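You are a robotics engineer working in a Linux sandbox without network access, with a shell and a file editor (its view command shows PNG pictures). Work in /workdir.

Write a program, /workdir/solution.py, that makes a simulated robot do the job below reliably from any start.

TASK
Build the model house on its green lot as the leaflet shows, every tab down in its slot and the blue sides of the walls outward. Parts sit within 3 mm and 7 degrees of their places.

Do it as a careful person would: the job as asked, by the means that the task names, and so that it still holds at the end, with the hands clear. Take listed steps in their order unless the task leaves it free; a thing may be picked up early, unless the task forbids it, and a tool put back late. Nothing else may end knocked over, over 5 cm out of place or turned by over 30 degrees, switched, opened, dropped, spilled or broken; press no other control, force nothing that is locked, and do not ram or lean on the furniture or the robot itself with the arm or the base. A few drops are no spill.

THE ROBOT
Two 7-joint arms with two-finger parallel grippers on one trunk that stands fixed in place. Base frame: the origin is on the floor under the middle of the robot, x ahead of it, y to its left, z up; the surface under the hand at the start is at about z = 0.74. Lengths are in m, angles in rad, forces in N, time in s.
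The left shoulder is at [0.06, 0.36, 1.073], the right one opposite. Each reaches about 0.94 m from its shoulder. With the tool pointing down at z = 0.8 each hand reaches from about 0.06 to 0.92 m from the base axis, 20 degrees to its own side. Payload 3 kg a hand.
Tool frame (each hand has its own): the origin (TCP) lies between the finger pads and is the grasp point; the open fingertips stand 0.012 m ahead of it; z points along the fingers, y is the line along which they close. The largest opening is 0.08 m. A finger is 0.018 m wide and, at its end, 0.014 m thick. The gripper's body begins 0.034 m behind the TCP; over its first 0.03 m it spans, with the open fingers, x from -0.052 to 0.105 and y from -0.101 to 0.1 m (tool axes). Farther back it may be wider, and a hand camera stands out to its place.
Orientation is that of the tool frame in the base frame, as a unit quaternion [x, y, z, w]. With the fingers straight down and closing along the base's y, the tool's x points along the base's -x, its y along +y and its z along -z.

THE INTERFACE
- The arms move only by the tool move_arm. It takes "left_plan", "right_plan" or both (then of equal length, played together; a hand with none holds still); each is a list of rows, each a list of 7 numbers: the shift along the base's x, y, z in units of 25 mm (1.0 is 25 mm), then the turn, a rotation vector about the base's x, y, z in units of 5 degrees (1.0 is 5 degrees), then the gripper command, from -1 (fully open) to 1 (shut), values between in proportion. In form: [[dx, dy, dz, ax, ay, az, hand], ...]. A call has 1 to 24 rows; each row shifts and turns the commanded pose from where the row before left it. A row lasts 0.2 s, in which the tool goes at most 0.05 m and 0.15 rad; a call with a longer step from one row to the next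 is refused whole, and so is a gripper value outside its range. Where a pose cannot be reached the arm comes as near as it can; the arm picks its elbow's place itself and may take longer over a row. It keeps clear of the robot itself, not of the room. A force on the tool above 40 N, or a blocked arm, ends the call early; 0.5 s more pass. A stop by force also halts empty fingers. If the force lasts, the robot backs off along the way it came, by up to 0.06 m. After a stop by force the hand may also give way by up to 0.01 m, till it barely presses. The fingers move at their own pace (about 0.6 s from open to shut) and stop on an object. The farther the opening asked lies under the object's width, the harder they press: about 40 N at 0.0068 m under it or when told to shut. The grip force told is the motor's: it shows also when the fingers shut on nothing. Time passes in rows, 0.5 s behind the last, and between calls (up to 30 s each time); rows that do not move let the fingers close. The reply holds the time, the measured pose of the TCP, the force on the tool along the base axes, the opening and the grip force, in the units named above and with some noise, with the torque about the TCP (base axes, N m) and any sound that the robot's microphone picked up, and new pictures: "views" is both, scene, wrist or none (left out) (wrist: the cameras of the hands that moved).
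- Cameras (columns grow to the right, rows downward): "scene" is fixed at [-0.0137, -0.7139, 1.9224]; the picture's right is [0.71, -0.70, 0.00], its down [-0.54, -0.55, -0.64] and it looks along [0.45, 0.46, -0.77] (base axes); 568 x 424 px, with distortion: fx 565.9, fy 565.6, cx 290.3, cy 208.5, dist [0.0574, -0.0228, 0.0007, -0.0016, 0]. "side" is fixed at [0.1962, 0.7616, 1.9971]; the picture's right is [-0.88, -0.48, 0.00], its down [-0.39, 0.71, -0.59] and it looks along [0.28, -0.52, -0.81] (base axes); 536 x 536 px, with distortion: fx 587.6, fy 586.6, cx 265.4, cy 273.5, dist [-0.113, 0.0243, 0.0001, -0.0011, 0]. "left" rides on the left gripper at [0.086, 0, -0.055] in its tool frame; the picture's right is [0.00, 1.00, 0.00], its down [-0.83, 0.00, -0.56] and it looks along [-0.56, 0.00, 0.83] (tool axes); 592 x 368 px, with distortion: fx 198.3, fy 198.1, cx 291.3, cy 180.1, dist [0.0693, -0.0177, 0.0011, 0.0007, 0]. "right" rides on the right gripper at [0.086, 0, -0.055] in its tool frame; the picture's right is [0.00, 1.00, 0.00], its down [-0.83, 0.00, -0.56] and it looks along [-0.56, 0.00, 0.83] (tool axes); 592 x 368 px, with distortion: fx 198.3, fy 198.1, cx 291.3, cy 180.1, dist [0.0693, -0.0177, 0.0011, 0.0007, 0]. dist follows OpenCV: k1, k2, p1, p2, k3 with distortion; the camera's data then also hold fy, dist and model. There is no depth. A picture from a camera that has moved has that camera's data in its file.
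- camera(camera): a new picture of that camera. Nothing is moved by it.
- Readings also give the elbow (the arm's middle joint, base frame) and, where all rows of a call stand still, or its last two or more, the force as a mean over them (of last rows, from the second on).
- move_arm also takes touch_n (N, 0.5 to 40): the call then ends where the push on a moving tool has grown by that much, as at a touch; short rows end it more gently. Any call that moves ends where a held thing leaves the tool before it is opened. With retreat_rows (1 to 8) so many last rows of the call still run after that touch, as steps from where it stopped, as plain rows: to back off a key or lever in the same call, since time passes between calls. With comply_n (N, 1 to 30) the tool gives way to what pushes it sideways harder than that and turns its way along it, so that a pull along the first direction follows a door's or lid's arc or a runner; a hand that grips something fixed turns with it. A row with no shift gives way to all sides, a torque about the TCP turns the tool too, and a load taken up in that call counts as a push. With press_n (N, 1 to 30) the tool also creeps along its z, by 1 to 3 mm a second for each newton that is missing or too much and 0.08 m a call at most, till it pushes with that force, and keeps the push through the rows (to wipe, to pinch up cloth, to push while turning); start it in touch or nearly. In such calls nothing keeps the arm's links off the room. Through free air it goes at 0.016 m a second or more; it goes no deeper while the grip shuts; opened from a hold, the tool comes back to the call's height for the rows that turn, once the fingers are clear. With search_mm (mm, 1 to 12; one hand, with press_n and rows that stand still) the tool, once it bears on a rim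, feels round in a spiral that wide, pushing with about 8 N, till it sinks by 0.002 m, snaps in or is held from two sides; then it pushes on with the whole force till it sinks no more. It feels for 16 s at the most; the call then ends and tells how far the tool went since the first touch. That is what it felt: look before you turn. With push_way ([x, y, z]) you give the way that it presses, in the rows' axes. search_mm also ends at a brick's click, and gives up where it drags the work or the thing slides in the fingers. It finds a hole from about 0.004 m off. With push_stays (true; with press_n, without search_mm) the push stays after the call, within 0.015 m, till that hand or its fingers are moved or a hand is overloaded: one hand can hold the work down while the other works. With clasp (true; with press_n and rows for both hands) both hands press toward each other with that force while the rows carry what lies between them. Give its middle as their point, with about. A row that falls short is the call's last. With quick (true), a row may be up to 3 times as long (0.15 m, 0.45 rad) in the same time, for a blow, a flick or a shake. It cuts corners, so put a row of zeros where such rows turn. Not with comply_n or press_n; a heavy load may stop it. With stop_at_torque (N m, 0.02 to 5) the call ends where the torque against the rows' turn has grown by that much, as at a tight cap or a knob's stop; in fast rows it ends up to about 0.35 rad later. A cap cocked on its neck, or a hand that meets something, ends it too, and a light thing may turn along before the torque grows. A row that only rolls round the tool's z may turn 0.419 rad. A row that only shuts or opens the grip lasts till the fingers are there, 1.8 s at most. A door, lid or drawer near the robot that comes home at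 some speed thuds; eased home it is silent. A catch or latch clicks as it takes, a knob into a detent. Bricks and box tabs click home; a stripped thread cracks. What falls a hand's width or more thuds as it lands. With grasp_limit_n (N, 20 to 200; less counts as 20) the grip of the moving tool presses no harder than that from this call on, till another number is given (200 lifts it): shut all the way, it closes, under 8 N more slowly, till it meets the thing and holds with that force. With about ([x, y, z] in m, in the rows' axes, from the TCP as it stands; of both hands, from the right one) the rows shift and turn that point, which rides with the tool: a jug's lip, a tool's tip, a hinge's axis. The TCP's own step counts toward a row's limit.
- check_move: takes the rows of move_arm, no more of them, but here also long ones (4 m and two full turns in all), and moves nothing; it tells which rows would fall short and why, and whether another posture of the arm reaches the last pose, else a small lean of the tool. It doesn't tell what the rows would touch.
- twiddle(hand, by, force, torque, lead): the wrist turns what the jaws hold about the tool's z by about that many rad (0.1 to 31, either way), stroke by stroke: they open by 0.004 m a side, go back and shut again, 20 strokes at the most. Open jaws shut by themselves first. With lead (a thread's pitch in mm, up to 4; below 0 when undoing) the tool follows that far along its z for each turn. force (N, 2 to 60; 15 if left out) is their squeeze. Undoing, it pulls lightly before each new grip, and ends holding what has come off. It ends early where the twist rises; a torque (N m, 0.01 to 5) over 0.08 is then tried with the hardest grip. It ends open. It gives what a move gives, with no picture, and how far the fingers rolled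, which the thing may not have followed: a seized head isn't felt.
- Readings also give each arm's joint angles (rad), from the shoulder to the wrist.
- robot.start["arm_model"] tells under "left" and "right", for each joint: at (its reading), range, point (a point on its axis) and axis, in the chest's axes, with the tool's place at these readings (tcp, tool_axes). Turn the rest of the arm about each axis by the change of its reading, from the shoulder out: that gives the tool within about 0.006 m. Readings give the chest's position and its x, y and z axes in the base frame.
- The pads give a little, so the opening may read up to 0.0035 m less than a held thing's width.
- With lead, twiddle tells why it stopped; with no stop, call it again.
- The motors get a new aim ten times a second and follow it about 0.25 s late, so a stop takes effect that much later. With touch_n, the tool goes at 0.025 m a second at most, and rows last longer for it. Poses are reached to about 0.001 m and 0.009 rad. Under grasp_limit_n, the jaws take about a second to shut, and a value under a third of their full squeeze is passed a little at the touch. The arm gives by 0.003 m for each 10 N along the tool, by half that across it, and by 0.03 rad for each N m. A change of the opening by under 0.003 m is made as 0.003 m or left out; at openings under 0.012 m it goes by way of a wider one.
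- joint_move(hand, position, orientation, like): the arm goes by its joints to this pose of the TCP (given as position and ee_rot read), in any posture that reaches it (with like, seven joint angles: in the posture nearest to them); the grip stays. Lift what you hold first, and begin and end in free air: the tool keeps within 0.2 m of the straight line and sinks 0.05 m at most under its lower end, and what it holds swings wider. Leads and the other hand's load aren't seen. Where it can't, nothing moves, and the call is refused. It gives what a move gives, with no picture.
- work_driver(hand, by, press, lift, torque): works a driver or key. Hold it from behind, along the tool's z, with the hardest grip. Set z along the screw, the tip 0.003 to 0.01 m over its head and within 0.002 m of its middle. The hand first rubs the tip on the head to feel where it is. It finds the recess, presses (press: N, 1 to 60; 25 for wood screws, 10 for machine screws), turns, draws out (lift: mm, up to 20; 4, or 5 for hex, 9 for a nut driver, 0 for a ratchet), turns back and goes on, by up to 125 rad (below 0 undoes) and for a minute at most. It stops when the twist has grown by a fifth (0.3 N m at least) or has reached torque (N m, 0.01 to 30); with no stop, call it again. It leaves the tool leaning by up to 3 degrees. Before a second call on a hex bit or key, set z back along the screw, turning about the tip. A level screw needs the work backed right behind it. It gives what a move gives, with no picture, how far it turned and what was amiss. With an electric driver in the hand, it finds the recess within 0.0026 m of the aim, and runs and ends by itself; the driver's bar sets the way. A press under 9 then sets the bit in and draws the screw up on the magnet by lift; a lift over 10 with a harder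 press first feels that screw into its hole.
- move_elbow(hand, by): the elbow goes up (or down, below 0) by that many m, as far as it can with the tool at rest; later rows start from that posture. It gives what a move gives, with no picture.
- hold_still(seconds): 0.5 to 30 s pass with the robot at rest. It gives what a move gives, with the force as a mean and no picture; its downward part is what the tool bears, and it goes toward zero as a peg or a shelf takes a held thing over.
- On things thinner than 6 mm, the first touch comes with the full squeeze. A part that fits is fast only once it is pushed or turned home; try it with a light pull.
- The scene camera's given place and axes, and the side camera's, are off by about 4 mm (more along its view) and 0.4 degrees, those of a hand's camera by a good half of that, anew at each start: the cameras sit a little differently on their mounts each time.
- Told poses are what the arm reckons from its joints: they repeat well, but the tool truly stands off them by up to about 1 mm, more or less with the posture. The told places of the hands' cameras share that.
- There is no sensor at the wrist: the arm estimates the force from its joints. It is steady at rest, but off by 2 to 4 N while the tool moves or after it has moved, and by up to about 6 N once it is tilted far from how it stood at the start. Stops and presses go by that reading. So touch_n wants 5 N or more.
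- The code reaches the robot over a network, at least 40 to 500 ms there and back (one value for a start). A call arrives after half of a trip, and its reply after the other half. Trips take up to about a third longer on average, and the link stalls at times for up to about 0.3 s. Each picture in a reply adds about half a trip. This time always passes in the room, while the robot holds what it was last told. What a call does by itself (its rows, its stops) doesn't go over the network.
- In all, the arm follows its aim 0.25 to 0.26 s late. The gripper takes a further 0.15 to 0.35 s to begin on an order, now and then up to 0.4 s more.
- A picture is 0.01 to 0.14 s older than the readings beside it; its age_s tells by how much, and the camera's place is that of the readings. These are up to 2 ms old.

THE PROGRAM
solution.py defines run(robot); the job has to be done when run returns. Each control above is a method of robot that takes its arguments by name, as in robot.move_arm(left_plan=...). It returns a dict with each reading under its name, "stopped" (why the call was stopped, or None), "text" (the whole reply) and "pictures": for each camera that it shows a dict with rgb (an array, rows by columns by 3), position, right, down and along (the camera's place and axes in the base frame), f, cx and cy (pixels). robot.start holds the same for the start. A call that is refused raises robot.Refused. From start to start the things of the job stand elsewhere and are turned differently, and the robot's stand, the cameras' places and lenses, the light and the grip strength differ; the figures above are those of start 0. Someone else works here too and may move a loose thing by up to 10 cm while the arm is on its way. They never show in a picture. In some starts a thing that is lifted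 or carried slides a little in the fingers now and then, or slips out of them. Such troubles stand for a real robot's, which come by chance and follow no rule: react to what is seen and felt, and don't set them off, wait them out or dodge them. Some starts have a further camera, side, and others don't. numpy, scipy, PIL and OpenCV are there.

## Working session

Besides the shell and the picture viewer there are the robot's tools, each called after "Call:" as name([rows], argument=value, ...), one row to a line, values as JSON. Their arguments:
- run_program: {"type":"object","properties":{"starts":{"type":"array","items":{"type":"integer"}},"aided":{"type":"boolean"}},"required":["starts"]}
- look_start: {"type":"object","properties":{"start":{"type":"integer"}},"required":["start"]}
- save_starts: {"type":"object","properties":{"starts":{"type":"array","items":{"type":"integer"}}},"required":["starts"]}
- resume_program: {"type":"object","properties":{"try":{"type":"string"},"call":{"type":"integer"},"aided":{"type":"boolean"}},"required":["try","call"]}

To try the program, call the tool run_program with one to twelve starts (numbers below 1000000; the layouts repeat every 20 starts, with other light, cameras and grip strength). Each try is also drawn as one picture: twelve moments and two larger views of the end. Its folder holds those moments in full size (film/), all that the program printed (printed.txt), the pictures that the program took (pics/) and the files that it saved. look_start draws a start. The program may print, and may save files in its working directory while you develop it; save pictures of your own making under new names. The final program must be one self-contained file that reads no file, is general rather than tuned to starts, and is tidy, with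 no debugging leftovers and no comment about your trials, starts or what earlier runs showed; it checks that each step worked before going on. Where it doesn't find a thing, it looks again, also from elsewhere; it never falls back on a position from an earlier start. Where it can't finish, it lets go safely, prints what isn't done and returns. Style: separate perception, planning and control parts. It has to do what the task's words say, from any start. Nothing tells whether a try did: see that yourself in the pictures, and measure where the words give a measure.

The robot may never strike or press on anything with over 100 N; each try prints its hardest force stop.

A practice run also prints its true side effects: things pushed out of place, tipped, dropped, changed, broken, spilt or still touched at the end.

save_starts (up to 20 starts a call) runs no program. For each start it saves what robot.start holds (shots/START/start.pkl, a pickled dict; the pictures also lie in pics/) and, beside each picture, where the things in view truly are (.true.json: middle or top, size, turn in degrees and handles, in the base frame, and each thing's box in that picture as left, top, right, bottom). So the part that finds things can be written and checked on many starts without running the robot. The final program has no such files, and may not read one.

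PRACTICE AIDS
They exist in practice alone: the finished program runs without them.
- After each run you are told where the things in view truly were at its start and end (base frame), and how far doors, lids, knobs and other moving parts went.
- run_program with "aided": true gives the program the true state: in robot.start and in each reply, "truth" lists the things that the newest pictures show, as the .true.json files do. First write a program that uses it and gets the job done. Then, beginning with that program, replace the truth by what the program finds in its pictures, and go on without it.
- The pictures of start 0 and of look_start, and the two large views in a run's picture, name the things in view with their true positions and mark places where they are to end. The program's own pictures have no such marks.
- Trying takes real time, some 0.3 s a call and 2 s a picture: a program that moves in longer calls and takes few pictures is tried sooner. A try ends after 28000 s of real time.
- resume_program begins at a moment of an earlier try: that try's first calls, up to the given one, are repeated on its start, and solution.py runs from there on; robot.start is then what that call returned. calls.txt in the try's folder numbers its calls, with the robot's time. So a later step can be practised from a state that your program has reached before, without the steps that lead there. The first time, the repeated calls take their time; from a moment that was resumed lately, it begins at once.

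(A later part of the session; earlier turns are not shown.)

```bash
cd /workdir; cat src/a_geometry.py src/b_kit.py
```

```text
"""Builds the model house on its lot with two arms.

Sections: geometry, the kit, perception, planning, control, the job.
Poses are 4 x 4 matrices in the base frame, in metres; shapes are written in millimetres.
"""
import itertools
from functools import cached_property, lru_cache
from types import SimpleNamespace

import cv2
import numpy as np
from scipy.spatial import ConvexHull
from scipy.spatial.transform import Rotation

cv2.setNumThreads(1)

# =============================================================================================
# Geometry
# =============================================================================================

MM = 0.001
DEG = np.pi / 180
EX, EY, EZ = np.eye(3)


def unit(v):
    v = np.asarray(v, float)
    return v / np.maximum(np.linalg.norm(v, axis=-1, keepdims=True), 1e-12)


def dot(a, b):
    return (a * b).sum(-1)


def pose(rotation=None, position=None):
    T = np.eye(4)
    if rotation is not None:
        T[:3, :3] = rotation
    if position is not None:
        T[:3, 3] = position
    return T


def frames(across, along, positions):
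    """Many poses at once, from their y axes, z axes and origins."""
    across, along, positions = np.broadcast_arrays(across, along, positions)
    T = np.zeros(along.shape[:-1] + (4, 4))
    T[..., :3, :], T[..., 3, 3] = np.stack([np.cross(across, along), across, along, positions], -1), 1
    return T


def shift(*vector):
    return pose(position=np.hstack(vector))


def turn(axis, angle=1.0):
    return pose(cv2.Rodrigues(np.asarray(axis, float) * angle)[0])


def inverse(T):
    return np.linalg.inv(T)


def apply(T, points):
    return points @ T[:3, :3].T + T[:3, 3]


def rotvec(R):
    return Rotation.from_matrix(R[:3, :3]).as_rotvec()


def bring(a, b):
    """The smallest turn that brings direction a onto direction b."""
    axis = np.cross(a, b)
    if np.linalg.norm(axis) < 1e-9:
        axis = np.cross(a, [0.6, 0.8, 0.0] if abs(a[2]) > 0.5 else EZ)
    return turn(unit(axis), np.arccos(np.clip(np.dot(unit(a), unit(b)), -1, 1)))


def angle_between(A, B):
    return np.arccos(np.clip(((A[:3, :3] * B[:3, :3]).sum() - 1) / 2, -1, 1))


def distance_between(A, B):
    return np.linalg.norm(A[:3, 3] - B[:3, 3])


def heading(T):
    return np.arctan2(T[1, 0], T[0, 0])


def flat_pose(x, y, z, yaw):
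    return shift(x, y, z) @ turn(EZ, yaw)


def nudge(T, step):
    """The pose shifted by step[:3] and turned about its own origin by step[3:]."""
    return pose(turn(step[3:])[:3, :3] @ T[:3, :3], T[:3, 3] + step[:3])


def difference(A, B):
    """The step that nudges B into A."""
    return np.r_[A[:3, 3] - B[:3, 3], rotvec(A[:3, :3] @ B[:3, :3].T)]


def between(A, B, stride, swing):
    """Poses on the straight way from A (left out) to B, at most stride and swing apart."""
    step = difference(B, A)
    count = int(max(1, np.ceil(np.linalg.norm(step[:3]) / stride), np.ceil(np.linalg.norm(step[3:]) / swing)))
    return [nudge(A, step * (k + 1) / count) for k in range(count)]


def along_line(a, b, spacing):
    count = max(1, int(round(np.linalg.norm(b - a) / spacing)))
    return a + (np.arange(count)[:, None] + 0.5) / count * (b - a)


def sphere_points(count):
    steps = np.arange(count) + 0.5
    height, angle = 1 - 2 * steps / count, steps * np.pi * (1 + 5 ** 0.5)
    return np.c_[np.sqrt(1 - height ** 2) * np.cos(angle), np.sqrt(1 - height ** 2) * np.sin(angle), height]


class Solid:
    """A convex polyhedron, given by its corners in millimetres."""

    def __init__(self, corners, paint=None, rounded=False):
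        hull = ConvexHull(np.asarray(corners, float) * MM)
        self.points = hull.points[hull.vertices]
        self.rounded = rounded
        planes = []
        for plane in hull.equations:
            if not planes or np.abs(np.array(planes) - plane).max(1).min() > 1e-6:
                planes.append(plane)
        self.planes = np.array(planes)
        self.faces, self.sides = [], {}
        for k, plane in enumerate(self.planes):
            ring = np.flatnonzero(np.abs(self.points @ plane[:3] + plane[3]) < 1e-7)
            spokes = self.points[ring] - self.points[ring].mean(0)
            ring = ring[np.argsort(np.arctan2(spokes @ np.cross(plane[:3], spokes[0]), spokes @ spokes[0]))]
            self.faces.append(ring)
            for a, b in zip(ring, np.roll(ring, -1)):
                self.sides.setdefault((min(a, b), max(a, b)), []).append(k)
        self.paints = [paint(plane[:3]) if callable(paint) else paint for plane in self.planes]

    def wire(self, spacing):
        """Corners and points along the edges."""
        lines = [along_line(self.points[a], self.points[b], spacing) for a, b in self.sides
                 if np.linalg.norm(self.points[a] - self.points[b]) > spacing]
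        return np.vstack([self.points] + lines)


class Body:
    """A union of convex solids, for tests of clearance and of sight."""

    def __init__(self, solids, spacing=5 * MM):
        self.solids = solids
        self.planes = np.vstack([s.planes for s in solids]).astype(np.float32)
        self.firsts = np.cumsum([0] + [len(s.planes) for s in solids[:-1]])
        self.corners = np.vstack([s.points for s in solids])
        self.wire = np.vstack([s.wire(spacing) for s in solids])
        self.low, self.high = self.corners.min(0), self.corners.max(0)
        self.middle = (self.low + self.high) / 2
        self.radius = np.linalg.norm(self.corners - self.middle, axis=1).max()

    def heights(self, points):
        return self.planes[:, :3] @ points.T.astype(np.float32) + self.planes[:, 3:]

    def distance(self, points):
        """Signed distance of points (in the body's frame) from it; never overestimated."""
        return np.maximum.reduceat(self.heights(points), self.firsts).min(0)

    def nearest(self, points, within):
        near = ((points > self.low - within) & (points < self.high + within)).all(1)
        return min(within, self.distance(points[near]).min()) if near.any() else within

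    def hides(self, points, eye, slack=0.25 * MM):
        """Which points the body hides from the eye (both in the body's frame)."""
        start = self.heights(points) + slack
        fall = start - (self.heights(eye[None]) + slack)
        crossing = start / np.where(np.abs(fall) < 1e-9, 1e-9, fall)
        enter = np.maximum.reduceat(np.where(fall > -1e-9, crossing, 0), self.firsts)
        leave = np.minimum.reduceat(np.where(fall > -1e-9, 1, crossing), self.firsts)
        return (np.maximum(enter, 0) < np.minimum(leave, 1)).any(0)


def gap(body_a, pose_a, body_b, pose_b, within=0.03):
    """Clearance between two placed bodies, told up to `within`; below zero where they overlap."""
    relative = inverse(pose_b) @ pose_a
    middle = apply(relative, body_a.middle)
    if np.linalg.norm(middle - np.clip(middle, body_b.low, body_b.high)) > body_a.radius + within:
        return within
    return min(body_b.nearest(apply(relative, body_a.wire), within),
               body_a.nearest(apply(inverse(relative), body_b.wire), within))


def box(x, y, z):
    """Corners of a box; each argument is a span or a half-width."""
    return list(itertools.product(*[(-s, s) if np.isscalar(s) else s for s in (x, y, z)]))


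def slab(outline, y):
    """Corners of an outline in the x-z plane, drawn out along y."""
    return [(x, side, z) for x, z in outline for side in ((-y, y) if np.isscalar(y) else y)]


def lathe(profile, sides=16):
    """Corners of a profile of (radius, height) pairs, spun about z."""
    angles = np.arange(sides) * 2 * np.pi / sides
    return [(r * np.cos(a), r * np.sin(a), z) for r, z in profile for a in angles]


# =============================================================================================
# The kit: shapes, colours, grips and places
# =============================================================================================

(ANYTHING, TABLE, WHITE, BLUE, GLASS, RED, WOOD, FLOOR, LAWN, SOIL, SLOT, SLATE, PINK, LEAF, BARK,
 PAPER, BRICK) = range(17)

HALF_TURN = [np.eye(4), turn(EZ, np.pi)]
ANY_TURN = [turn(EZ, k * 15 * DEG) for k in range(24)]
TAB_DEPTH = 8 * MM
LEANS = [turn(EX, lean * DEG) @ shift(0, 0, 3.5 * MM) for lean in (7, 10)]


class Polygon:
    """A flat convex patch of paint; its points run anticlockwise round its normal."""

    def __init__(self, points, normal, paint):
        spokes = points - points.mean(0)
        order = np.argsort(np.arctan2(spokes @ np.cross(normal, spokes[0]), spokes @ spokes[0]))
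        self.points, self.normal, self.paint = points[order], np.asarray(normal, float), paint

    def covers(self, points):
        inward = np.cross(self.normal, np.roll(self.points, -1, 0) - self.points)
        inside = (points @ inward.T >= (inward * self.points).sum(1)).all(1)
        return inside & (np.abs((points - self.points[0]) @ self.normal) < 1e-6)


def decal(paint, normal, corners):
    return Polygon(np.unique(np.array(corners, float), axis=0) * MM, normal, paint)


def marking(paint, x, y, length, width):
    return decal(paint, EZ, box((x - length / 2, x + length / 2), (y - width / 2, y + width / 2), 0))


def hole(x, y):
    return decal(SLOT, EZ, np.array(lathe([(4.1, 0)], 12)) + (x, y, 0))


class Kind:
    """One kind of thing, in its own frame: the origin is on the plane it sits on, tabs point down.

    twins:  the turns after which it looks and fits the same
    grips:  (point, closing axis, width) in millimetres
    tapers: grips where it narrows, which hold only with the whole pad
    berths: (kind's name, pose) of the slots it offers to other things
    entry:  the height over its seat from which its neighbours and its slot guide it
    leans:  poses short of its seat in which it may be let go, where the hand has no room otherwise
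    """

    def __init__(self, name, solids, decals=(), twins=(np.eye(4),), grips=(), tapers=(), berths=(), entry=TAB_DEPTH,
                 leans=(), spacing=5 * MM):
        self.name, self.twins, self.grips, self.tapers, self.berths = name, np.array(twins), grips, tapers, berths
        self.entry, self.leans, self.is_round = entry, leans, len(twins) > 2
        self.body = Body(solids, spacing)
        self.faces = [Polygon(s.points[ring], s.planes[k, :3], s.paints[k])
                      for s in solids for k, ring in enumerate(s.faces)]
        self.decals = list(decals)

    @cached_property
    def outline(self):
        """Samples along every visible edge: point, direction, both faces' normals, paint, length."""
        rows = []
        spacing = np.clip(self.body.radius / 25, 2 * MM, 6 * MM)

        def add(a, b, normal, beyond, paint, rounded):
            for point in along_line(a, b, spacing):
                length = np.linalg.norm(b - a) / max(1, round(np.linalg.norm(b - a) / spacing))
                rows.append(np.r_[point, unit(b - a), normal, beyond, paint, length, rounded])

        for solid in self.body.solids:
            for k, ring in enumerate(solid.faces):
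                for a, b in zip(ring, np.roll(ring, -1)):
                    other = sum(solid.sides[min(a, b), max(a, b)]) - k
                    add(solid.points[a], solid.points[b], solid.planes[k, :3], solid.planes[other, :3],
                        solid.paints[k], solid.rounded)
        rows = np.array(rows)
        past_edge = rows[:, :3] + 0.3 * MM * np.cross(rows[:, 3:6], rows[:, 6:9]) - 0.05 * MM * rows[:, 6:9]
        past_other = rows[:, :3] - 0.3 * MM * np.cross(rows[:, 3:6], rows[:, 9:12]) - 0.05 * MM * rows[:, 9:12]
        exposed = (self.body.distance(past_edge) > 0) & ((self.body.distance(past_other) > 0) | (rows[:, 14] > 0))
        rows = list(rows[exposed])
        for patch in self.decals:
            for a, b in zip(patch.points, np.roll(patch.points, -1, 0)):
                add(a, b, patch.normal, -patch.normal, patch.paint, False)
        rows = np.array(rows)
        return SimpleNamespace(point=rows[:, :3], tangent=rows[:, 3:6], normal=rows[:, 6:9], beyond=rows[:, 9:12],
                               paint=rows[:, 12].astype(int), length=rows[:, 13], rounded=rows[:, 14] > 0)

    @cached_property
    def skin(self):
        """Samples spread evenly over the surface, in random order, and from where each is seen."""
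        count, rng = 1500, np.random.default_rng(0)
        fans = [(face, k) for face in self.faces for k in range(1, len(face.points) - 1)]
        triangles = np.array([face.points[[0, k, k + 1]] for face, k in fans])
        areas = np.cumsum(np.linalg.norm(np.cross(*np.moveaxis(triangles[:, 1:] - triangles[:, :1], 1, 0)), axis=1)) / 2
        steps = rng.permutation(count) + 0.5
        chosen = np.searchsorted(areas, steps / count * areas[-1])
        reach, side = np.sqrt(steps * 0.7548777 % 1), steps * 0.5698403 % 1
        weights = np.c_[1 - reach, reach * side, reach * (1 - side)]
        points = np.einsum('nk,nkd->nd', weights, triangles[chosen])
        normals = np.array([face.normal for face, _ in fans])[chosen]
        paints = np.array([face.paint for face, _ in fans])[chosen]
        for patch in self.decals:
            paints[patch.covers(points)] = patch.paint
        bare = self.body.distance(points + 0.1 * MM * normals) > 0
        points, normals = points[bare], normals[bare]
        seen = np.array([(normals @ way < 0.05) | ~self.body.hides(points + 0.3 * MM * normals, 10 * way)
                         for way in SIGHT_LINES])
        return SimpleNamespace(point=points.astype(np.float32), normal=normals.astype(np.float32),
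                               paint=paints[bare], seen=seen, area=areas[-1] * bare.mean())

    @cached_property
    def rests(self):
        """Orientations in which it can lie on a level surface, upright first."""
        hull = Solid(self.body.corners / MM)
        weight = self.skin.point.mean(0)
        downs = [-EZ]
        for plane, ring in zip(hull.planes, hull.faces):
            foot = weight - (weight @ plane[:3] + plane[3]) * plane[:3]
            face = Polygon(hull.points[ring], plane[:3], None)
            alike = self.twins[:, :3, :3] @ plane[:3] @ np.array(downs).T
            if face.covers(foot[None])[0] and alike.max() < np.cos(9 * DEG):
                downs.append(plane[:3])
        return [bring(down, -EZ) for down in downs]


class Thing:
    """A thing of some kind; its pose is None while its whereabouts are not known."""

    def __init__(self, kind, at=None):
        self.kind, self.pose = kind, at

    @property
    def middle(self):
        return apply(self.pose, self.kind.body.middle)


SIGHT_LINES = sphere_points(80)


def nearest_twin(kind, seat, at):
    """Of the poses that are as good as this seat, the one nearest to a given pose."""
    if kind.is_round:
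        return pose(bring(at[:3, 2], seat[:3, 2])[:3, :3] @ at[:3, :3], seat[:3, 3])
    return min(seat @ kind.twins, key=lambda twin: angle_between(twin, at))


def misfit(part, seat):
    """How far a part is from its seat: aside, above it at its highest, and turned."""
    seat = nearest_twin(part.kind, seat, part.pose)
    offsets = apply(part.pose, part.kind.body.corners) - apply(seat, part.kind.body.corners)
    return SimpleNamespace(aside=np.linalg.norm((part.pose - seat)[:2, 3]), rise=(part.pose - seat)[2, 3],
                           worst=np.linalg.norm(offsets, axis=1).max(), turned=angle_between(part.pose, seat))


def place(x, y, yaw=0, z=0):
    return flat_pose(x * MM, y * MM, z * MM, yaw * DEG)


def tab(x, length, width):
    spans = [((x - length / 2 + inset, x + length / 2 - inset), width / 2 - inset, z)
             for inset, z in ((0, (-6.8, 0)), (1, (-8, -8)))]
    return Solid(box(*spans[0]) + box(*spans[1]), WOOD)


def siding(normal):
    return BLUE if normal[1] < -0.9 else WHITE


def window(x, width, z=(22, 44)):
    return decal(GLASS, -EY, box((x - width / 2, x + width / 2), (-3, -3), z))


def doorway(x):
    return [decal(WOOD, side * EY, box((x - 8, x + 8), (3 * side, 3 * side), (0, 38))) for side in (-1, 1)]


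def wall_grips(xs, half_length, height, tabs, thickness=6):
    """Across the faces near every rim, and from the top edge to the bottom edge."""
    ends = [(side * (half_length - 7), height / 2) for side in (-1, 1)]
    faces = [((x, 0, z), EY, thickness) for x, z in [(x, z) for x in xs for z in (height - 6, 5)] + ends]
    bottoms = [-8 if any(abs(x - middle) < length / 2 + 7 for middle, length in tabs) else 0 for x in xs]
    return faces + [((x, 0, (height + low) / 2), EZ, height - low) for x, low in zip(xs, bottoms)]


def round_grips(levels):
    return [((0, 0, z), spin[:3, 0], width) for z, width in levels for spin in ANY_TURN[:12]]


def tree(name, crown, paint, levels, tapers=()):
    stem = [Solid(lathe(profile, 12), paint, rounded=True) for profile, paint in (
        ([(2.5, -8), (4, -6), (4, 0)], WOOD), ([(8, 0), (8, 1), (4, 6)], BARK), ([(4, 6), (4, crown[0][1] + 1)], BARK))]
    return Kind(name, stem + [Solid(lathe(crown), paint, rounded=True)], twins=ANY_TURN,
                grips=round_grips(levels), tapers=round_grips(tapers))


def outer_wall(name, tabs, decals):
    return Kind(name, [Solid(box(83.5, 3, (0, 55)), siding)] + [tab(x, length, 6) for x, length in tabs],
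                decals, grips=wall_grips((0, -15, 15, -35, 35, -55, 55, -72, 72), 83.5, 55, tabs))


def roof_solids():
    def plate(x, near, far):
        return Solid([(a, y, 82 - 0.49 * abs(y) + up) for a in x for y in (near, far) for up in (0, 3.5)], SLATE)

    plates = [plate(x, side * near, side * 67) for side in (-1, 1) for x, near in (((-100, 90), 0), ((90, 100), 13))]
    ribs = [Solid([(x + side, y, z) for side in (-1.5, 1.5) for y, z in ((-30, 67.5), (30, 67.5), (0, 82.2))], WOOD)
            for x in (-81, 81)]
    return plates + ribs + [Solid(box(45, 7, (82, 98)), SLATE)]


HALL = Kind(
    'hall wall',
    [Solid(box(83.4, 3, (0, 25.5)), WHITE), tab(0, 100, 6)]
    + [Solid(box(x, 3, (25.5, 52)), WHITE) for x in ((-83.4, -35.6), 28.4, (35.6, 83.4))],
    doorway(0), HALF_TURN, wall_grips((0, -15, 15, -55, 55, -72, 72), 83.4, 52, [(0, 100)]))
CROSS = Kind(
    'cross wall',
    [Solid(box(48.4, 3, (26, 52)), WHITE), tab(-27, 22, 6), tab(27, 22, 6)]
    + [Solid(box(x, 3, (0, 26)), WHITE) for x in ((-48.4, -3.6), (3.6, 48.4))],
    doorway(-27) + doorway(27), HALF_TURN, wall_grips((-19, 19, -28, 28, -38, 38), 48.4, 52, [(-27, 22), (27, 22)]),
    entry=26.5 * MM)
WINDOW_WALL = outer_wall('window wall', [(0, 120)], [window(x, 22) for x in (-55.5, 0, 55.5)])
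DOOR_WALL = outer_wall('door wall', [(-45, 50), (45, 50)],
                       [window(-68.5, 14), window(35.5, 56, (16, 44)),
                        decal(RED, -EY, box((-43, -27), (-3, -3), (0, 39)))])
GABLE = Kind(
    'gable', [Solid(slab([(-55, 0), (55, 0), (55, 55), (0, 82), (-55, 55)], 3), siding), tab(0, 80, 6)],
    [window(-33, 18), window(33, 18)],
    grips=[((x, 0, z), EY, 6) for x in (0, -14, 14, -30, 30, -46, 46) for z in (75 - 0.49 * abs(x), 5)]
    + [((x, 0, 28), EY, 6) for x in (-48, 48)]
    + [((side * 47.6, 0, 23.6), unit([side * 0.232, 0, 1]), 69) for side in (-1, 1)])
FENCE = Kind(
    'fence',
    [Solid(box(50, 2.5, z), WHITE) for z in ((0, 4), (14, 18))] + [tab(0, 80, 5)]
    + [Solid(box((x - 1.7, x + 1.7), 2.5, (4, 24)), WHITE) for x in np.linspace(-48.3, 48.3, 15)],
    twins=HALF_TURN, grips=wall_grips((0, -14, 14, -28, 28, -41, 41), 50, 24, [(0, 80)], 5), leans=LEANS)
CHIMNEY = Kind(
    'chimney', [Solid(box(9, 12, (0, 104)), BRICK), tab(0, 12, 18)], twins=HALF_TURN,
    grips=[((0, 0, z), axis, width) for z in (96, 84, 68, 50, 30, 12) for axis, width in ((EX, 18), (EY, 24))])
PORCH = Kind(
    'porch',
    [Solid(box(20, 11, (0, 4)), WHITE), Solid(box(21, 11, (39, 45)), WHITE), tab(0, 28, 12)]
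    + [Solid(box(x, 10, (4, 39)), WHITE) for x in ((-19, -15), (15, 19))],
    twins=HALF_TURN,
    grips=[((0, y, 41), EX, 42) for y in (0, -5, 5)] + [((0, 0, 21), EX, 38), ((0, 0, 3), EX, 40), ((0, 0, 18.5), EZ, 53)]
    + [((x, 0, z), EY, 22) for x in (0, -13, 13) for z in (41, 3)])
SIGN = Kind(
    'sign',
    [Solid(box(17, 7, (0, 3)), BARK), tab(0, 28, 8), Solid(box((-14.5, -9), 2.5, (3, 48.7)), WHITE),
     Solid(box((-9, 22.2), 2.5, (39, 44)), WHITE), Solid(box((-6, 22.2), 1.5, (18.4, 39)), RED)],
    grips=[((3.85, 0, z), EX, 37) for z in (38, 28)] + [((x, 0, 39), EY, 5) for x in (-4, 12)]
    + [((-12, 0, z), EY, 5) for z in (24, 44.5)]
    + [((0, 0, 1), EX, 34), ((0, 0, 1), EY, 14), ((4, 0, 18), EZ, 52)], leans=LEANS)
CHERRY = tree('cherry tree', [(9.2, 18), (16.5, 22.4), (21, 32.3), (21, 42.4), (15.8, 53.9), (5, 60.2)], PINK,
              [(38, 42)])
CYPRESS = tree('cypress', [(8.3, 12), (13.1, 22), (13.1, 50), (9.5, 70), (1.8, 88)], LEAF,
               [(44, 26), (36, 26), (26, 26), (54, 26)], [(62, 25), (66, 24), (70, 22)])
ROOF = Kind(
    'roof', roof_solids(),
    grips=[((x, 0, 93), EY, 14) for x in (0, -18, 18, -34, 34)]
    + [((x, side * y, 83.75 - 0.49 * y), unit([0, side * 0.49, 1]), 3.2)
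       for x, y in ((0, 60), (-55, 60), (55, 60), (-92, 45), (92, 45)) for side in (-1, 1)]
    + [((x, 0, 72), EX, 3) for x in (-81, 81)], entry=29 * MM)

# The leaflet's steps in order: the part, its place on the lot, and the side (x, y in the lot's
# frame) from which it is brought in so that it does not graze its neighbours on the way down.
LEAFLET_STEPS = [
    (HALL, place(-10, 30), (0, 0)),
    (CROSS, place(-42, 30, 90), (0, 0)),
    (CROSS, place(22, 30, 90), (0, 0)),
    (WINDOW_WALL, place(-10, 82, 180), (0, 1)),
    (DOOR_WALL, place(-10, -22), (0, -1)),
    (GABLE, place(-97, 30, -90), (-1, 0)),
    (GABLE, place(77, 30, 90), (1, 0)),
    (PORCH, place(-45, -38), (0, -1)),
    (CHIMNEY, place(90.5, 30), (1, 0)),
    (ROOF, place(-10, 30, z=1.5), (0, 0)),
    (CHERRY, place(120, -60), (0, 0)),
    (CYPRESS, place(-128, 70), (-0.6, 0)),
    (CYPRESS, place(-128, 22), (-0.6, 0)),
    (SIGN, place(-114, -72), (0, 0)),
    (FENCE, place(30, -90), (0, 0)),
]

LOT_HEIGHT = 21.4 * MM
LOT = Kind(
    'lot', [Solid(box(150, 105, (-8, 0)), LAWN), Solid(box(152, 107, (-21.4, -8)), SOIL)],
    [marking(FLOOR, -10, 30, 180, 110), marking(WHITE, -45, -76.75, 24, 56.5)]
    + [marking(SLOT, *slot) for slot in (
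        (-10, 30, 100, 6), (-42, 57, 6, 22), (22, 57, 6, 22), (-42, 3, 6, 22), (22, 3, 6, 22), (-10, 82, 120, 6),
        (-55, -22, 50, 6), (35, -22, 50, 6), (-97, 30, 6, 80), (77, 30, 6, 80), (90.5, 30, 12, 18),
        (-45, -38, 28, 12), (-114, -72, 28, 8), (30, -90, 80, 5))]
    + [hole(-128, 70), hole(-128, 22), hole(120, -60)],
    berths=[(kind.name, at) for kind, at, _ in LEAFLET_STEPS])

RACK_ORDER = [HALL, CROSS, CROSS, WINDOW_WALL, DOOR_WALL, GABLE, GABLE, FENCE]
RACK_SLOTS = [place(0, (k - 3.5) * 34) for k in range(len(RACK_ORDER))]
RACK = Kind('rack', [Solid(box(89, 138, (-16, 0)), WOOD)], twins=HALF_TURN,
            berths=[(kind.name, slot) for kind in dict.fromkeys(RACK_ORDER) for slot in RACK_SLOTS])
STRIP = Kind('strip', [Solid(box(150, 30, (-16, 0)), WOOD)],
             [marking(SLOT, -72, 0, 12, 28), marking(SLOT, 134, 11, 8, 28), hole(-16, 0), hole(32, 0), hole(86, 0)],
             berths=[('chimney', place(-125, 0)), ('porch', place(-72, 0, 90))]
             + [(name, place(x, 0)) for name in ('cherry tree', 'cypress') for x in (-16, 32, 86)])
STAND = Kind('leaflet', [Solid(slab([(-150, 0), (-150, 4), (0, 263), (150, 4), (150, 0)], 210), PAPER)],
             twins=HALF_TURN, spacing=15 * MM)
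SHEET_FOOT = Kind('foot of the leaflet', [Solid(slab([(-150, 4), (-149, 4), (-105, 82), (-104, 82)], 210), PAPER)])

# The robot's own shape. The hand is in the tool frame; a finger's frame is on its pad; the wrist's
# z is the sixth joint's axis; a limb's z runs from its far joint back to its near one.
PALM = Kind('hand', [Solid(corners, ANYTHING) for corners in (
    box(17, 101, (-100, -34)), box(17, 60, (-34, -34)) + box(32, 45, (-105, -85)), box((-52, -17), 16, (-80, -45)),
    box((76, 110), 15, (-84, -50)), slab([(30, -100), (30, -84), (80, -64), (80, -84)], 15),
    lathe([(46, -260), (46, -105)], 10), lathe([(88, -156), (88, -112)], 10))], spacing=8 * MM)
FINGER = Kind('finger', [Solid(corners, ANYTHING) for corners in (
    box(9, (0, 14), (-6, 12)), box(9, (0, 14), (-6, -6)) + box(10.5, (10, 26), (-22, -22)),
    box(10.5, (10, 26), (-34, -22)))], spacing=4 * MM)
WRIST = Kind('wrist', [Solid(lathe([(40, -110), (60, -55), (60, 55), (40, 110)], 10), ANYTHING)], spacing=20 * MM)
LIMB = Kind('limb', [Solid(lathe([(55, 0), (68, 120), (68, 400), (40, 450)], 10), ANYTHING)], spacing=20 * MM)

CAMERA_ON_TOOL = shift(0.086, 0, -0.055) @ turn(EY, -34.27 * DEG) @ turn(EZ, 90 * DEG)


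def fingers(tool, opening):
    return [Thing(FINGER, tool @ side @ shift(0, opening / 2, 0)) for side in HALF_TURN]
```

```bash
cd /workdir; cat src/f_job.py
```

```text
# =============================================================================================
# The job
# =============================================================================================

SURVEY_SPOTS = [(0.36, 0.17), (0.6, 0.17), (0.6, 0.46), (0.36, 0.46)]
OVERSHOOT = 3 * MM
PECKS = [shift(2.2 * MM * spin[:3, 0]) for spin in ANY_TURN[::4]]
ATTEMPTS = 16
TRIES_PER_HOLD = 3


class Scout:
    """Gets the hands about, and keeps the world up to date with what their cameras see."""

    def __init__(self, rig, world):
        self.rig, self.world = rig, world

    def try_travel(self, hand, goal, opening=None, close=False):
        """Take a hand to a pose, if there is a clear way; `close` lets it come right up to the other hand."""
        things, other, table = self.world.known(hand.part), self.rig.other(hand).shape, self.world.table
        scene = Obstacles(things + other, table) if close else Obstacles(things, table, other)
        load = hand.part and Thing(hand.part.kind, inverse(hand.grasp))
        route = Router(hand.arm, load, scene, hand.tool, goal, (hand.width, opening or hand.width)).plan()
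        if not route:
            return False
        if opening and abs(opening - hand.opening) > 2 * MM:
            hand.follow(route[0], TRAVEL)
            hand.set_opening(opening)
            route = route[1:]
        hand.follow(sum(route, []), CARRY if load else TRAVEL)
        hand.raise_elbow()
        return True

    def travel(self, hand, goal, opening=None, close=False):
        if not self.try_travel(hand, goal, opening, close):
            hand.arm.balk(goal)
            raise Setback('the %s hand has no clear way' % hand.name)

    def park(self, hand):
        """Take an empty hand out of the way. Returns whether it is there."""
        if hand.is_at(hand.arm.parking, 0.03, 5 * DEG):
            return True
        if hand.part or not self.try_travel(hand, hand.arm.parking, close=True):
            return False
        hand.unwind()
        return True

    def go_alone(self, hand, goal, opening=None):
        """Take a hand to a pose, with the other one out of the way if it can be."""
        parked = self.park(self.rig.other(hand))
        if not self.try_travel(hand, goal, opening, close=not parked):
            self.park(hand)
            self.park(self.rig.other(hand))
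            self.travel(hand, goal, opening, close=True)

    def picture(self, hand):
        return self.rig.picture(hand, self.world)

    def look_at(self, points, distance, earlier, subject, hands=None):
        """A view of these points, from another side than the earlier views."""
        world, plans = self.world, []
        avoid = [unit(points.mean(0) - view.camera[:3, 3]) for view in earlier]
        for hand in hands or [hand for hand in self.rig.hands if not hand.part]:
            other = self.rig.other(hand)
            scene = Obstacles(world.known(), world.table, other.shape if other.part else other.arm.parked)
            plans.append(plan_view(hand.arm, hand.tool, points, distance, scene, Obstacles(world.known(subject)), avoid,
                                   34 if subject.kind is CHERRY else 50))
        plan = cheapest(plans, 2)
        if not plan:
            raise Setback('no camera can get a view')
        hand = self.rig.hand_of(plan.arm)
        self.go_alone(hand, plan.tool, WIDEST)
        return self.picture(hand)

    def look_round(self, thing, distance, hands=None, count=3):
        """Views of a thing from different sides."""
        views = []
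        for _ in range(count):
            views.append(self.look_at(landmarks(thing.kind, thing.pose), distance, views, thing, hands))
        self.world.review(views)
        return views

    def post_observer(self, worker, points, stops, avoid):
        """Bring the other hand to where it looks at these points across the worker's pads, clear of its next stops."""
        world, hand = self.world, self.rig.other(worker)
        working = worker.shape + [piece for stop in stops for piece in worker.arm.shape(stop, worker.width + 0.01)]
        plan = plan_view(hand.arm, hand.tool, points, 0.24, Obstacles(world.known(), world.table, working),
                         Obstacles(world.known(worker.part) + worker.shape), avoid, 30, 0.014, worker.tool[:3, 1])
        return [hand] if plan and self.try_travel(hand, plan.tool, WIDEST) else []

    def sweep_table(self, pitch, yaw):
        views = []
        for hand in self.rig.hands:
            if hand.part or hand.tool[2, 3] < self.world.table.height + 0.24 and not self.park(hand):
                raise Setback('the %s hand is not free to search' % hand.name)
            hand.set_opening(WIDEST)
        for x, y in SURVEY_SPOTS:
            self.rig.move_both([camera_tool((x, y * hand.arm.side, 1.1), yaw * hand.arm.side * DEG, pitch * DEG)
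                                for hand in self.rig.hands])
            views += [self.picture(hand) for hand in self.rig.hands]
        return views

    def survey(self):
        """Find everything, and calibrate both cameras on the lot."""
        world, views = self.world, self.sweep_table(28, 0)
        world.table.find_edges(views)
        world.stand.pose = find_stand(views, world.table)
        self.find_all([world.lot], views)
        world.calibrate(views)
        self.find_all([world.rack, world.strip], views)
        world.fill_rack()
        self.find_all(sorted((part for part in world.parts if part.kind not in RACK_ORDER),
                             key=lambda part: -part.kind.skin.area), views)
        world.calibrate(views + [view for hand in self.rig.hands for view in self.look_round(world.lot, 0.22, [hand])])

    def find_all(self, things, views):
        spots = [self.world.find(thing, views)[1] for thing in things]
        for thing, spot in zip(things, spots):
            if thing.pose is None and not (spot is not None and self.examine(thing, spot, 0.24, 0.15)):
                self.hunt(thing, views)

    def examine(self, thing, spot, distance, radius):
        """Look at a spot from several sides till the thing is found there. Returns the views, or None."""
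        views = []
        for count in (2, 3, 5):
            points = spot + 0.03 * sphere_points(20) if thing.pose is None else landmarks(thing.kind, thing.pose)
            while len(views) < count:
                views.append(self.look_at(points, distance, views, thing))
            self.world.review(views, thing)
            sure, likeliest = self.world.find(thing, views, (spot, radius))
            if sure and (np.linalg.norm(likeliest - spot) < 0.04 and distance < 0.25 or count > 2):
                return views
            if likeliest is not None and (sure or count > 2):
                spot, distance = likeliest, 0.2
                if not sure:
                    self.world.forget(thing)
        return None

    def hunt(self, thing, views=None):
        """Search the whole table for a thing, and look closer at the likeliest place."""
        for pitch, yaw in ((28, 0), (42, 35), (15, -35)):
            self.world.forget(thing)
            if not views:
                views = self.sweep_table(pitch, yaw)
                self.world.review(views)
            likeliest = self.world.find(thing, views)[1]
            if likeliest is not None and (views := self.examine(thing, likeliest, 0.24, 0.15)):
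                return views
            views = None
        self.world.forget(thing)
        raise Impasse('the %s is not to be found' % thing.kind.name)

    def locate(self, thing, distance=0.2, radius=0.15):
        """Make sure where a thing is. Returns the views that show it."""
        return thing.pose is not None and self.examine(thing, thing.middle, distance, radius) or self.hunt(thing)


class Builder:
    """Works through the leaflet, looking before each move and checking after it."""

    def __init__(self, robot):
        self.rig, self.world = Rig(robot), World()
        self.scout, self.arms = Scout(self.rig, self.world), [hand.arm for hand in self.rig.hands]
        self.steps = dict(zip(self.world.parts, LEAFLET_STEPS))
        self.failed_grasps = {part: [] for part in self.steps}
        self.failed_sights = {part: [] for part in self.steps}
        self.placed, self.flawed = [], set()

    def build(self):
        self.persist(self.scout.survey)
        for part in self.steps:
            if part.kind is ROOF:
                self.mend()
            self.persist(self.install, part)
            self.placed.append(part)
        self.mend()

    def mend(self):
        """Look the house over, and see again to every part that does not sit right and can still be got at."""
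        self.flawed.clear()
        for part in self.persist(self.inspect):
            if self.persist(lambda: self.check(part, self.scout.look_round(part, 0.2))):
                continue
            if any(burden in self.placed for burden in burdens(self.world, part)):
                self.flawed.add(part)
            else:
                self.placed.remove(part)
                self.persist(self.install, part)
                self.placed.append(part)

    def persist(self, action, *arguments):
        """Try an action again and again, putting things straight after each setback."""
        setback = None
        for _ in range(ATTEMPTS):
            try:
                if setback:
                    self.recover(setback)
                return action(*arguments)
            except Setback as latest:
                setback = latest
                print('setback:', setback)
        raise Impasse(setback)

    def recover(self, setback):
        """Open fingers that hold nothing, and look for what was dropped or lost."""
        for hand in self.rig.hands:
            if not hand.part and hand.opening == 0:
                hand.let_go(min(hand.width + 12 * MM, WIDEST))
        if isinstance(setback, Dropped):
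            part = setback.part
            part.pose = Relief(self.world.known(part), self.world.table).rest(part.kind, part.pose[None])[0]
            self.scout.locate(part, 0.3, 0.3)
        if isinstance(setback, Lost) and not self.scout.examine(setback.thing, setback.thing.middle, 0.25, 0.15):
            self.free_hands()
            self.scout.hunt(setback.thing)

    def free_hands(self):
        for hand in self.rig.hands:
            if hand.part:
                self.put_down(hand.part)

    def seat(self, part):
        return self.world.lot.pose @ self.steps[part][1]

    def destination(self, part):
        return seat_on_lot(self.world, part, self.steps[part])

    def transfer(self, part, destination):
        return Transfer(self.world, self.arms, part, destination, self.failed_grasps[part])

    def is_seated(self, part, slack=1.0):
        off = misfit(part, self.seat(part))
        return off.aside < 1.8 * MM * slack and off.rise < 1.4 * MM * slack and off.turned < 3.5 * DEG * slack

    def is_started(self, part, rise=6.5 * MM):
        off = misfit(part, self.seat(part))
        return off.aside < (4.5 if off.rise < 2.5 * MM else 2.8) * MM and off.rise < rise and off.turned < 12 * DEG

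    def inspect(self):
        """The placed parts that a look round the house does not show seated."""
        views, doubtful = self.scout.look_round(self.world.lot, 0.25), []
        for part in self.placed:
            fit = self.world.fit_in_slot(part, nearest_twin(part.kind, self.seat(part), part.pose), views)
            if fit.covered > 500 and not (fit.good and self.is_seated(part, 1.3)):
                doubtful.append(part)
            part.pose = nearest_twin(part.kind, self.seat(part), part.pose)
        return doubtful

    def install(self, part):
        """Bring one part to its seat, from whatever state it is in."""
        if not self.rig.holder(part):
            self.free_hands()
            views = self.scout.locate(part)
            if misfit(part, self.seat(part)).worst < 12 * MM and self.check(part, views):
                return
            self.fetch(part)
        place = self.arrange(part, self.destination(part))
        hand = self.rig.holder(part)
        hand.tries += 1
        if not place or hand.tries > TRIES_PER_HOLD:
            self.failed_grasps[part] += [hand.grasp] if place else []
            self.put_down(part, staging_ground(self.transfer(part, self.destination(part))))
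            raise Setback('the %s has to be taken anew' % part.kind.name)
        watchers = self.insert(hand, place)
        if not self.check(part, [self.scout.picture(hand) for hand in watchers]):
            raise Setback('the %s is not seen to be seated' % part.kind.name)

    def check(self, part, views):
        """Whether the part is seated; one that has only started into its slot is pressed home first."""
        for force in (12, 24, None):
            believed = part.pose
            if not self.world.fit_in_slot(part, nearest_twin(part.kind, self.seat(part), believed), views).good:
                part.pose = believed
                return False
            if self.is_seated(part, 1.0 if force else 1.5):
                part.pose = nearest_twin(part.kind, self.seat(part), part.pose)
                return True
            if force and self.is_started(part) and self.press(part, force):
                views = self.scout.look_round(part, 0.2, count=2)
        return False

    def press(self, part, force):
        """Push a part down with the fingertips. Returns whether there was room to do so."""
        plan = plan_press(self.world, self.arms, part)
        if plan:
            hand, rise = self.rig.hand_of(plan.arm), max(misfit(part, self.seat(part)).rise, 0)
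            above, near, beyond = [shift(0, 0, height) @ plan.tool for height in (0.02, 4 * MM, -rise - 9 * MM)]
            self.scout.go_alone(hand, above, 1 * MM)
            hand.feel((near, GUARDED), (beyond, CREEP), touch=force)
            hand.follow([[above]], CAREFUL)
            part.pose = nearest_twin(part.kind, self.seat(part), part.pose)
        return bool(plan)

    def fetch(self, part):
        """Pick a part up, after clearing away whatever lies on it or bars the way to it."""
        world = self.world
        for burden in burdens(world, part):
            if burden not in self.placed and self.set_aside(burden):
                self.scout.locate(part)
        transfer = self.transfer(part, self.destination(part))
        pick = transfer.pick()
        if not pick and (staging := staging_ground(transfer)):
            pick = self.transfer(part, staging).pick()
        if not pick:
            self.make_room(transfer)
            raise Setback('there was no room to take the ' + part.kind.name)
        self.pick_up(part, pick)

    def make_room(self, transfer):
        """Take away a loose part that lies close beside the wanted one, or else push that one into the open."""
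        part = transfer.part
        gaps = {other: gap(part.kind.body, part.pose, other.kind.body, other.pose, 0.12)
                for other in self.world.known(part, *self.placed) if other in self.world.parts}
        nearest = min(gaps, key=gaps.get, default=None)
        slotted = any(part in self.world.riders(base, 10 * MM) for base in self.world.bases)
        shove = not slotted and transfer.shove()
        if shove:
            self.shove(part, shove)
        elif nearest and gaps[nearest] < 0.12:
            self.set_aside(nearest)

    def shove(self, part, plan):
        hand = self.rig.hand_of(plan.arm)
        self.scout.go_alone(hand, backed(plan.tool, BACK_OFF), 1 * MM)
        if not self.world.confirm(part, self.scout.picture(hand)):
            raise Setback('the %s is not seen where it was' % part.kind.name)
        if not hand.feel((backed(plan.tool, 5 * MM), GUARDED), (plan.tool, CREEP)):
            hand.feel((shift(plan.stroke) @ plan.tool, GUARDED))
            part.pose = shift((hand.tool - plan.tool)[:2, 3], 0) @ part.pose
        hand.follow([[backed(hand.tool, BACK_OFF)]], CAREFUL)

    def set_aside(self, part):
        """Get a loose part out of the way. Returns whether that could be done."""
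        self.scout.locate(part)
        transfer = self.transfer(part, free_ground(self.world, part, 60))
        pick = transfer.pick()
        if pick:
            self.pick_up(part, pick)
            self.put_down(part)
        elif shove := transfer.shove():
            self.shove(part, shove)
        else:
            return False
        self.scout.locate(part)
        return True

    def pick_up(self, part, pick):
        hand = self.rig.hand_of(pick.arm)
        self.scout.go_alone(hand, backed(part.pose @ pick.grasp, BACK_OFF), pick.opening)
        if not self.world.confirm(part, self.scout.picture(hand)):
            self.failed_grasps[part].append(pick.grasp)
            raise Setback('the %s is not seen where it was' % part.kind.name)
        self.close_in(hand, part, pick)
        taken_at = hand.tool
        if hand.feel((shift(0, 0, 14 * MM) @ taken_at, GUARDED), touch=2 * TOUCH):
            hand.feel((taken_at, CREEP))
            hand.let_go(pick.opening)
            self.failed_grasps[part].append(pick.grasp)
            raise Setback('the %s does not come free' % part.kind.name)

    def close_in(self, hand, part, plan):
        tool = part.pose @ plan.grasp
        self.failed_grasps[part].append(plan.grasp)
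        touched = hand.feel((backed(tool, 0.03), CAREFUL), (backed(tool, 6 * MM), GUARDED)) or hand.feel((tool, CREEP))
        if touched and distance_between(hand.tool, tool) > 2.5 * MM:
            hand.follow([[backed(tool, BACK_OFF)]], CAREFUL)
            raise Setback('the fingers met something on their way to the ' + part.kind.name)
        hand.take(part, plan.grasp, plan.width)
        self.failed_grasps[part].pop()

    def arrange(self, part, destination):
        """How the held part gets to a destination, after the handovers that it needs; None if it cannot."""
        transfer = self.transfer(part, destination)
        for relays in ((False, True), (False,), ()):
            hand = self.rig.holder(part)
            hold = hand.arm, hand.grasp, hand.part_width
            place = transfer.place(*hold)
            passing = not place and cheapest((transfer.handover(*hold, relay) for relay in relays), 1)
            if not passing:
                return place
            self.hand_over(hand, passing)

    def hand_over(self, giver, passing):
        taker, part = self.rig.other(giver), giver.part
        self.scout.go_alone(giver, passing.giver_tool)
        self.scout.travel(taker, backed(part.pose @ passing.grasp, BACK_OFF), passing.opening, close=True)
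        expected = part.pose
        self.world.fit_in_hand(part, giver.tool, [self.scout.picture(hand) for hand in (taker, giver)])
        giver.grasp = inverse(part.pose) @ giver.tool
        moved = difference(part.pose @ passing.grasp, expected @ passing.grasp)
        if np.linalg.norm(moved[:3]) > 5 * MM or np.linalg.norm(moved[3:]) > 6 * DEG:
            raise Setback('the %s has shifted in the fingers' % part.kind.name)
        self.close_in(taker, part, passing)
        giver.let_go(passing.release)
        self.scout.park(giver)

    def put_down(self, part, destination=None):
        """Lay the held part on the table, if it can be at the given destination."""
        place = destination and self.arrange(part, destination) or self.arrange(part, free_ground(self.world, part, 400))
        if not place:
            raise Setback('there is nowhere to put the %s down' % part.kind.name)
        hand = self.rig.holder(part)
        tool = place.seat @ hand.grasp
        self.scout.go_alone(hand, shift(0, 0, 25 * MM) @ tool)
        hand.feel((shift(0, 0, 8 * MM) @ tool, GUARDED), (shift(0, 0, -0.5 * MM) @ tool, CREEP))
        hand.let_go(place.opening)

    def insert(self, hand, place):
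        """Put the held part into its slot and let go. Returns the hands whose cameras see it."""
        part, failed_sights = hand.part, self.failed_sights[hand.part]
        approach = Approach(self.world, part, place.seat, self.destination(part))
        self.scout.go_alone(hand, approach.hover @ hand.grasp)
        seated = approach.at(0) @ hand.grasp
        points = np.vstack([landmarks(part.kind, at)[::2] for at in (part.pose, approach.at(0))])
        watchers = [hand, *self.scout.post_observer(hand, points, [seated, backed(seated, BACK_OFF)], failed_sights)]
        for attempt in range(3):
            if not self.line_up(watchers, approach, place):
                break
            self.lower(hand, approach, searching=attempt > 0)
            felt_home, seen = approach.offset[2] < 1.5 * MM, self.sight(watchers)[0].credible
            rise = 6.3 * MM if felt_home or approach.leaning else 4.8 * MM
            if (seen or felt_home and attempt > 0) and self.is_started(part, rise):
                hand.let_go(place.opening)
                return watchers
            hand.feel((shift(0, 0, approach.height - approach.offset[2]) @ hand.tool, GUARDED), touch=3 * TOUCH)
        failed_sights.append(unit(points.mean(0) - (watchers[-1].tool @ CAMERA_ON_TOOL)[:3, 3]))
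        raise Setback('the %s does not go in as it is held' % part.kind.name)

    def line_up(self, watchers, approach, place):
        """Bring the held part over its slot as the cameras see them both. Returns whether they make it out."""
        hand, part = watchers[0], approach.part
        for _ in range(3):
            fit, lot_seen = self.sight(watchers)
            if not fit.good and not fit.plausible:
                return False
            if not lot_seen:
                raise Lost(self.world.lot)
            hover = approach.at(approach.height, 1) @ hand.grasp
            if not hand.is_at(hover, 15 * MM, 10 * DEG) or not self.transfer(part, self.destination(part)).placing(
                    hand.arm, place.index, hand.grasp, hand.part_width, LEEWAY):
                raise Setback('the %s or the lot has shifted' % part.kind.name)
            if hand.is_at(hover, 4 * MM, 2 * DEG):
                break
            hand.feel((hover, GUARDED))
        return True

    def lower(self, hand, approach, searching):
        """Gently down to the slot and, if the part goes in, firmly home; it may feel round for a slot it has missed."""
        kind = approach.part.kind

        def tool(rise, aside=0):
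            return approach.at(rise, aside) @ hand.grasp

        def has_missed():
            return approach.offset[2] > TAB_DEPTH - 1.5 * MM

        stops = [tool(approach.height, 1), tool(kind.entry + 6 * MM, 1), tool(kind.entry + 6 * MM)]
        poised, home = tool(kind.entry + 2 * MM), tool(-0.5 * MM if approach.leaning else -OVERSHOOT)
        if hand.feel(*[(stop, GUARDED) for stop in stops], (poised, CREEP)) and approach.offset[2] > kind.entry + 3 * MM:
            return
        hand.feel((home, CREEP), touch=2 * TOUCH)
        if searching and has_missed() and not kind.is_round:
            hand.grope(-approach.seat[:3, 2], 10, 3 * MM)
        for beside in PECKS if searching and kind.is_round else ():
            if has_missed():
                hand.feel((shift(0, 0, 2 * MM) @ hand.tool, CREEP))
                hand.feel((beside @ poised, CREEP), (beside @ home, CREEP), touch=1.5 * TOUCH)
        if approach.offset[2] > 1.2 * MM and not has_missed() and not approach.leaning:
            hand.feel((shift(0, 0, -approach.offset[2] - OVERSHOOT) @ hand.tool, CREEP), touch=3.5 * TOUCH)
        hand.ease()

    def sight(self, watchers):
        """Measure how the part is held and where the lot is. Returns the part's fit, and whether the lot is seen."""
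        hand, part, world, lot = watchers[0], watchers[0].part, self.world, self.world.lot
        views = [self.scout.picture(watcher) for watcher in watchers]
        world.review(views, part)
        fit, believed = world.fit_in_hand(part, hand.tool, views), part.pose
        joint_fit, lot_fit = world.fit_with_lot(part, held_freedom(part.kind, hand.tool), views)
        if not lot_fit.good and world.find(lot, views, (lot.middle, 0.15), margin=1.5)[0]:
            part.pose = believed
            joint_fit, lot_fit = world.fit_with_lot(part, held_freedom(part.kind, hand.tool), views)
        if not (fit.good and joint_fit.good):
            part.pose = believed
        hand.grasp = inverse(part.pose) @ hand.tool
        return fit, lot_fit.good or lot_fit.plausible

    def withdraw(self):
        """Lay down whatever is still held, and take both hands away."""
        self.free_hands()
        hands = sorted(self.rig.hands, key=lambda hand: -hand.tool[2, 3])
        if not all([self.scout.park(hand) for hand in hands]) and not all([self.scout.park(hand) for hand in hands]):
            raise Setback('the hands have no clear way back')

    def release(self):
        """The last resort: lower what is held straight down onto whatever is there, and let go."""
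        for hand in self.rig.hands:
            if hand.part:
                drop = lowest(hand.part.kind, hand.part.pose) - self.world.table.height
                hand.feel((shift(0, 0, -drop) @ hand.tool, GUARDED))
                hand.let_go(min(hand.width + 12 * MM, WIDEST))


def run(robot):
    builder = Builder(robot)
    for stage in (builder.build, lambda: builder.persist(builder.withdraw), builder.release):
        try:
            stage()
        except (Impasse, Setback) as reason:
            print('stopped:', reason)
    missing = [part.kind.name for part in builder.steps if part not in builder.placed or part in builder.flawed]
    print('not done: ' + ', '.join(missing) if missing else 'the house is built')
```

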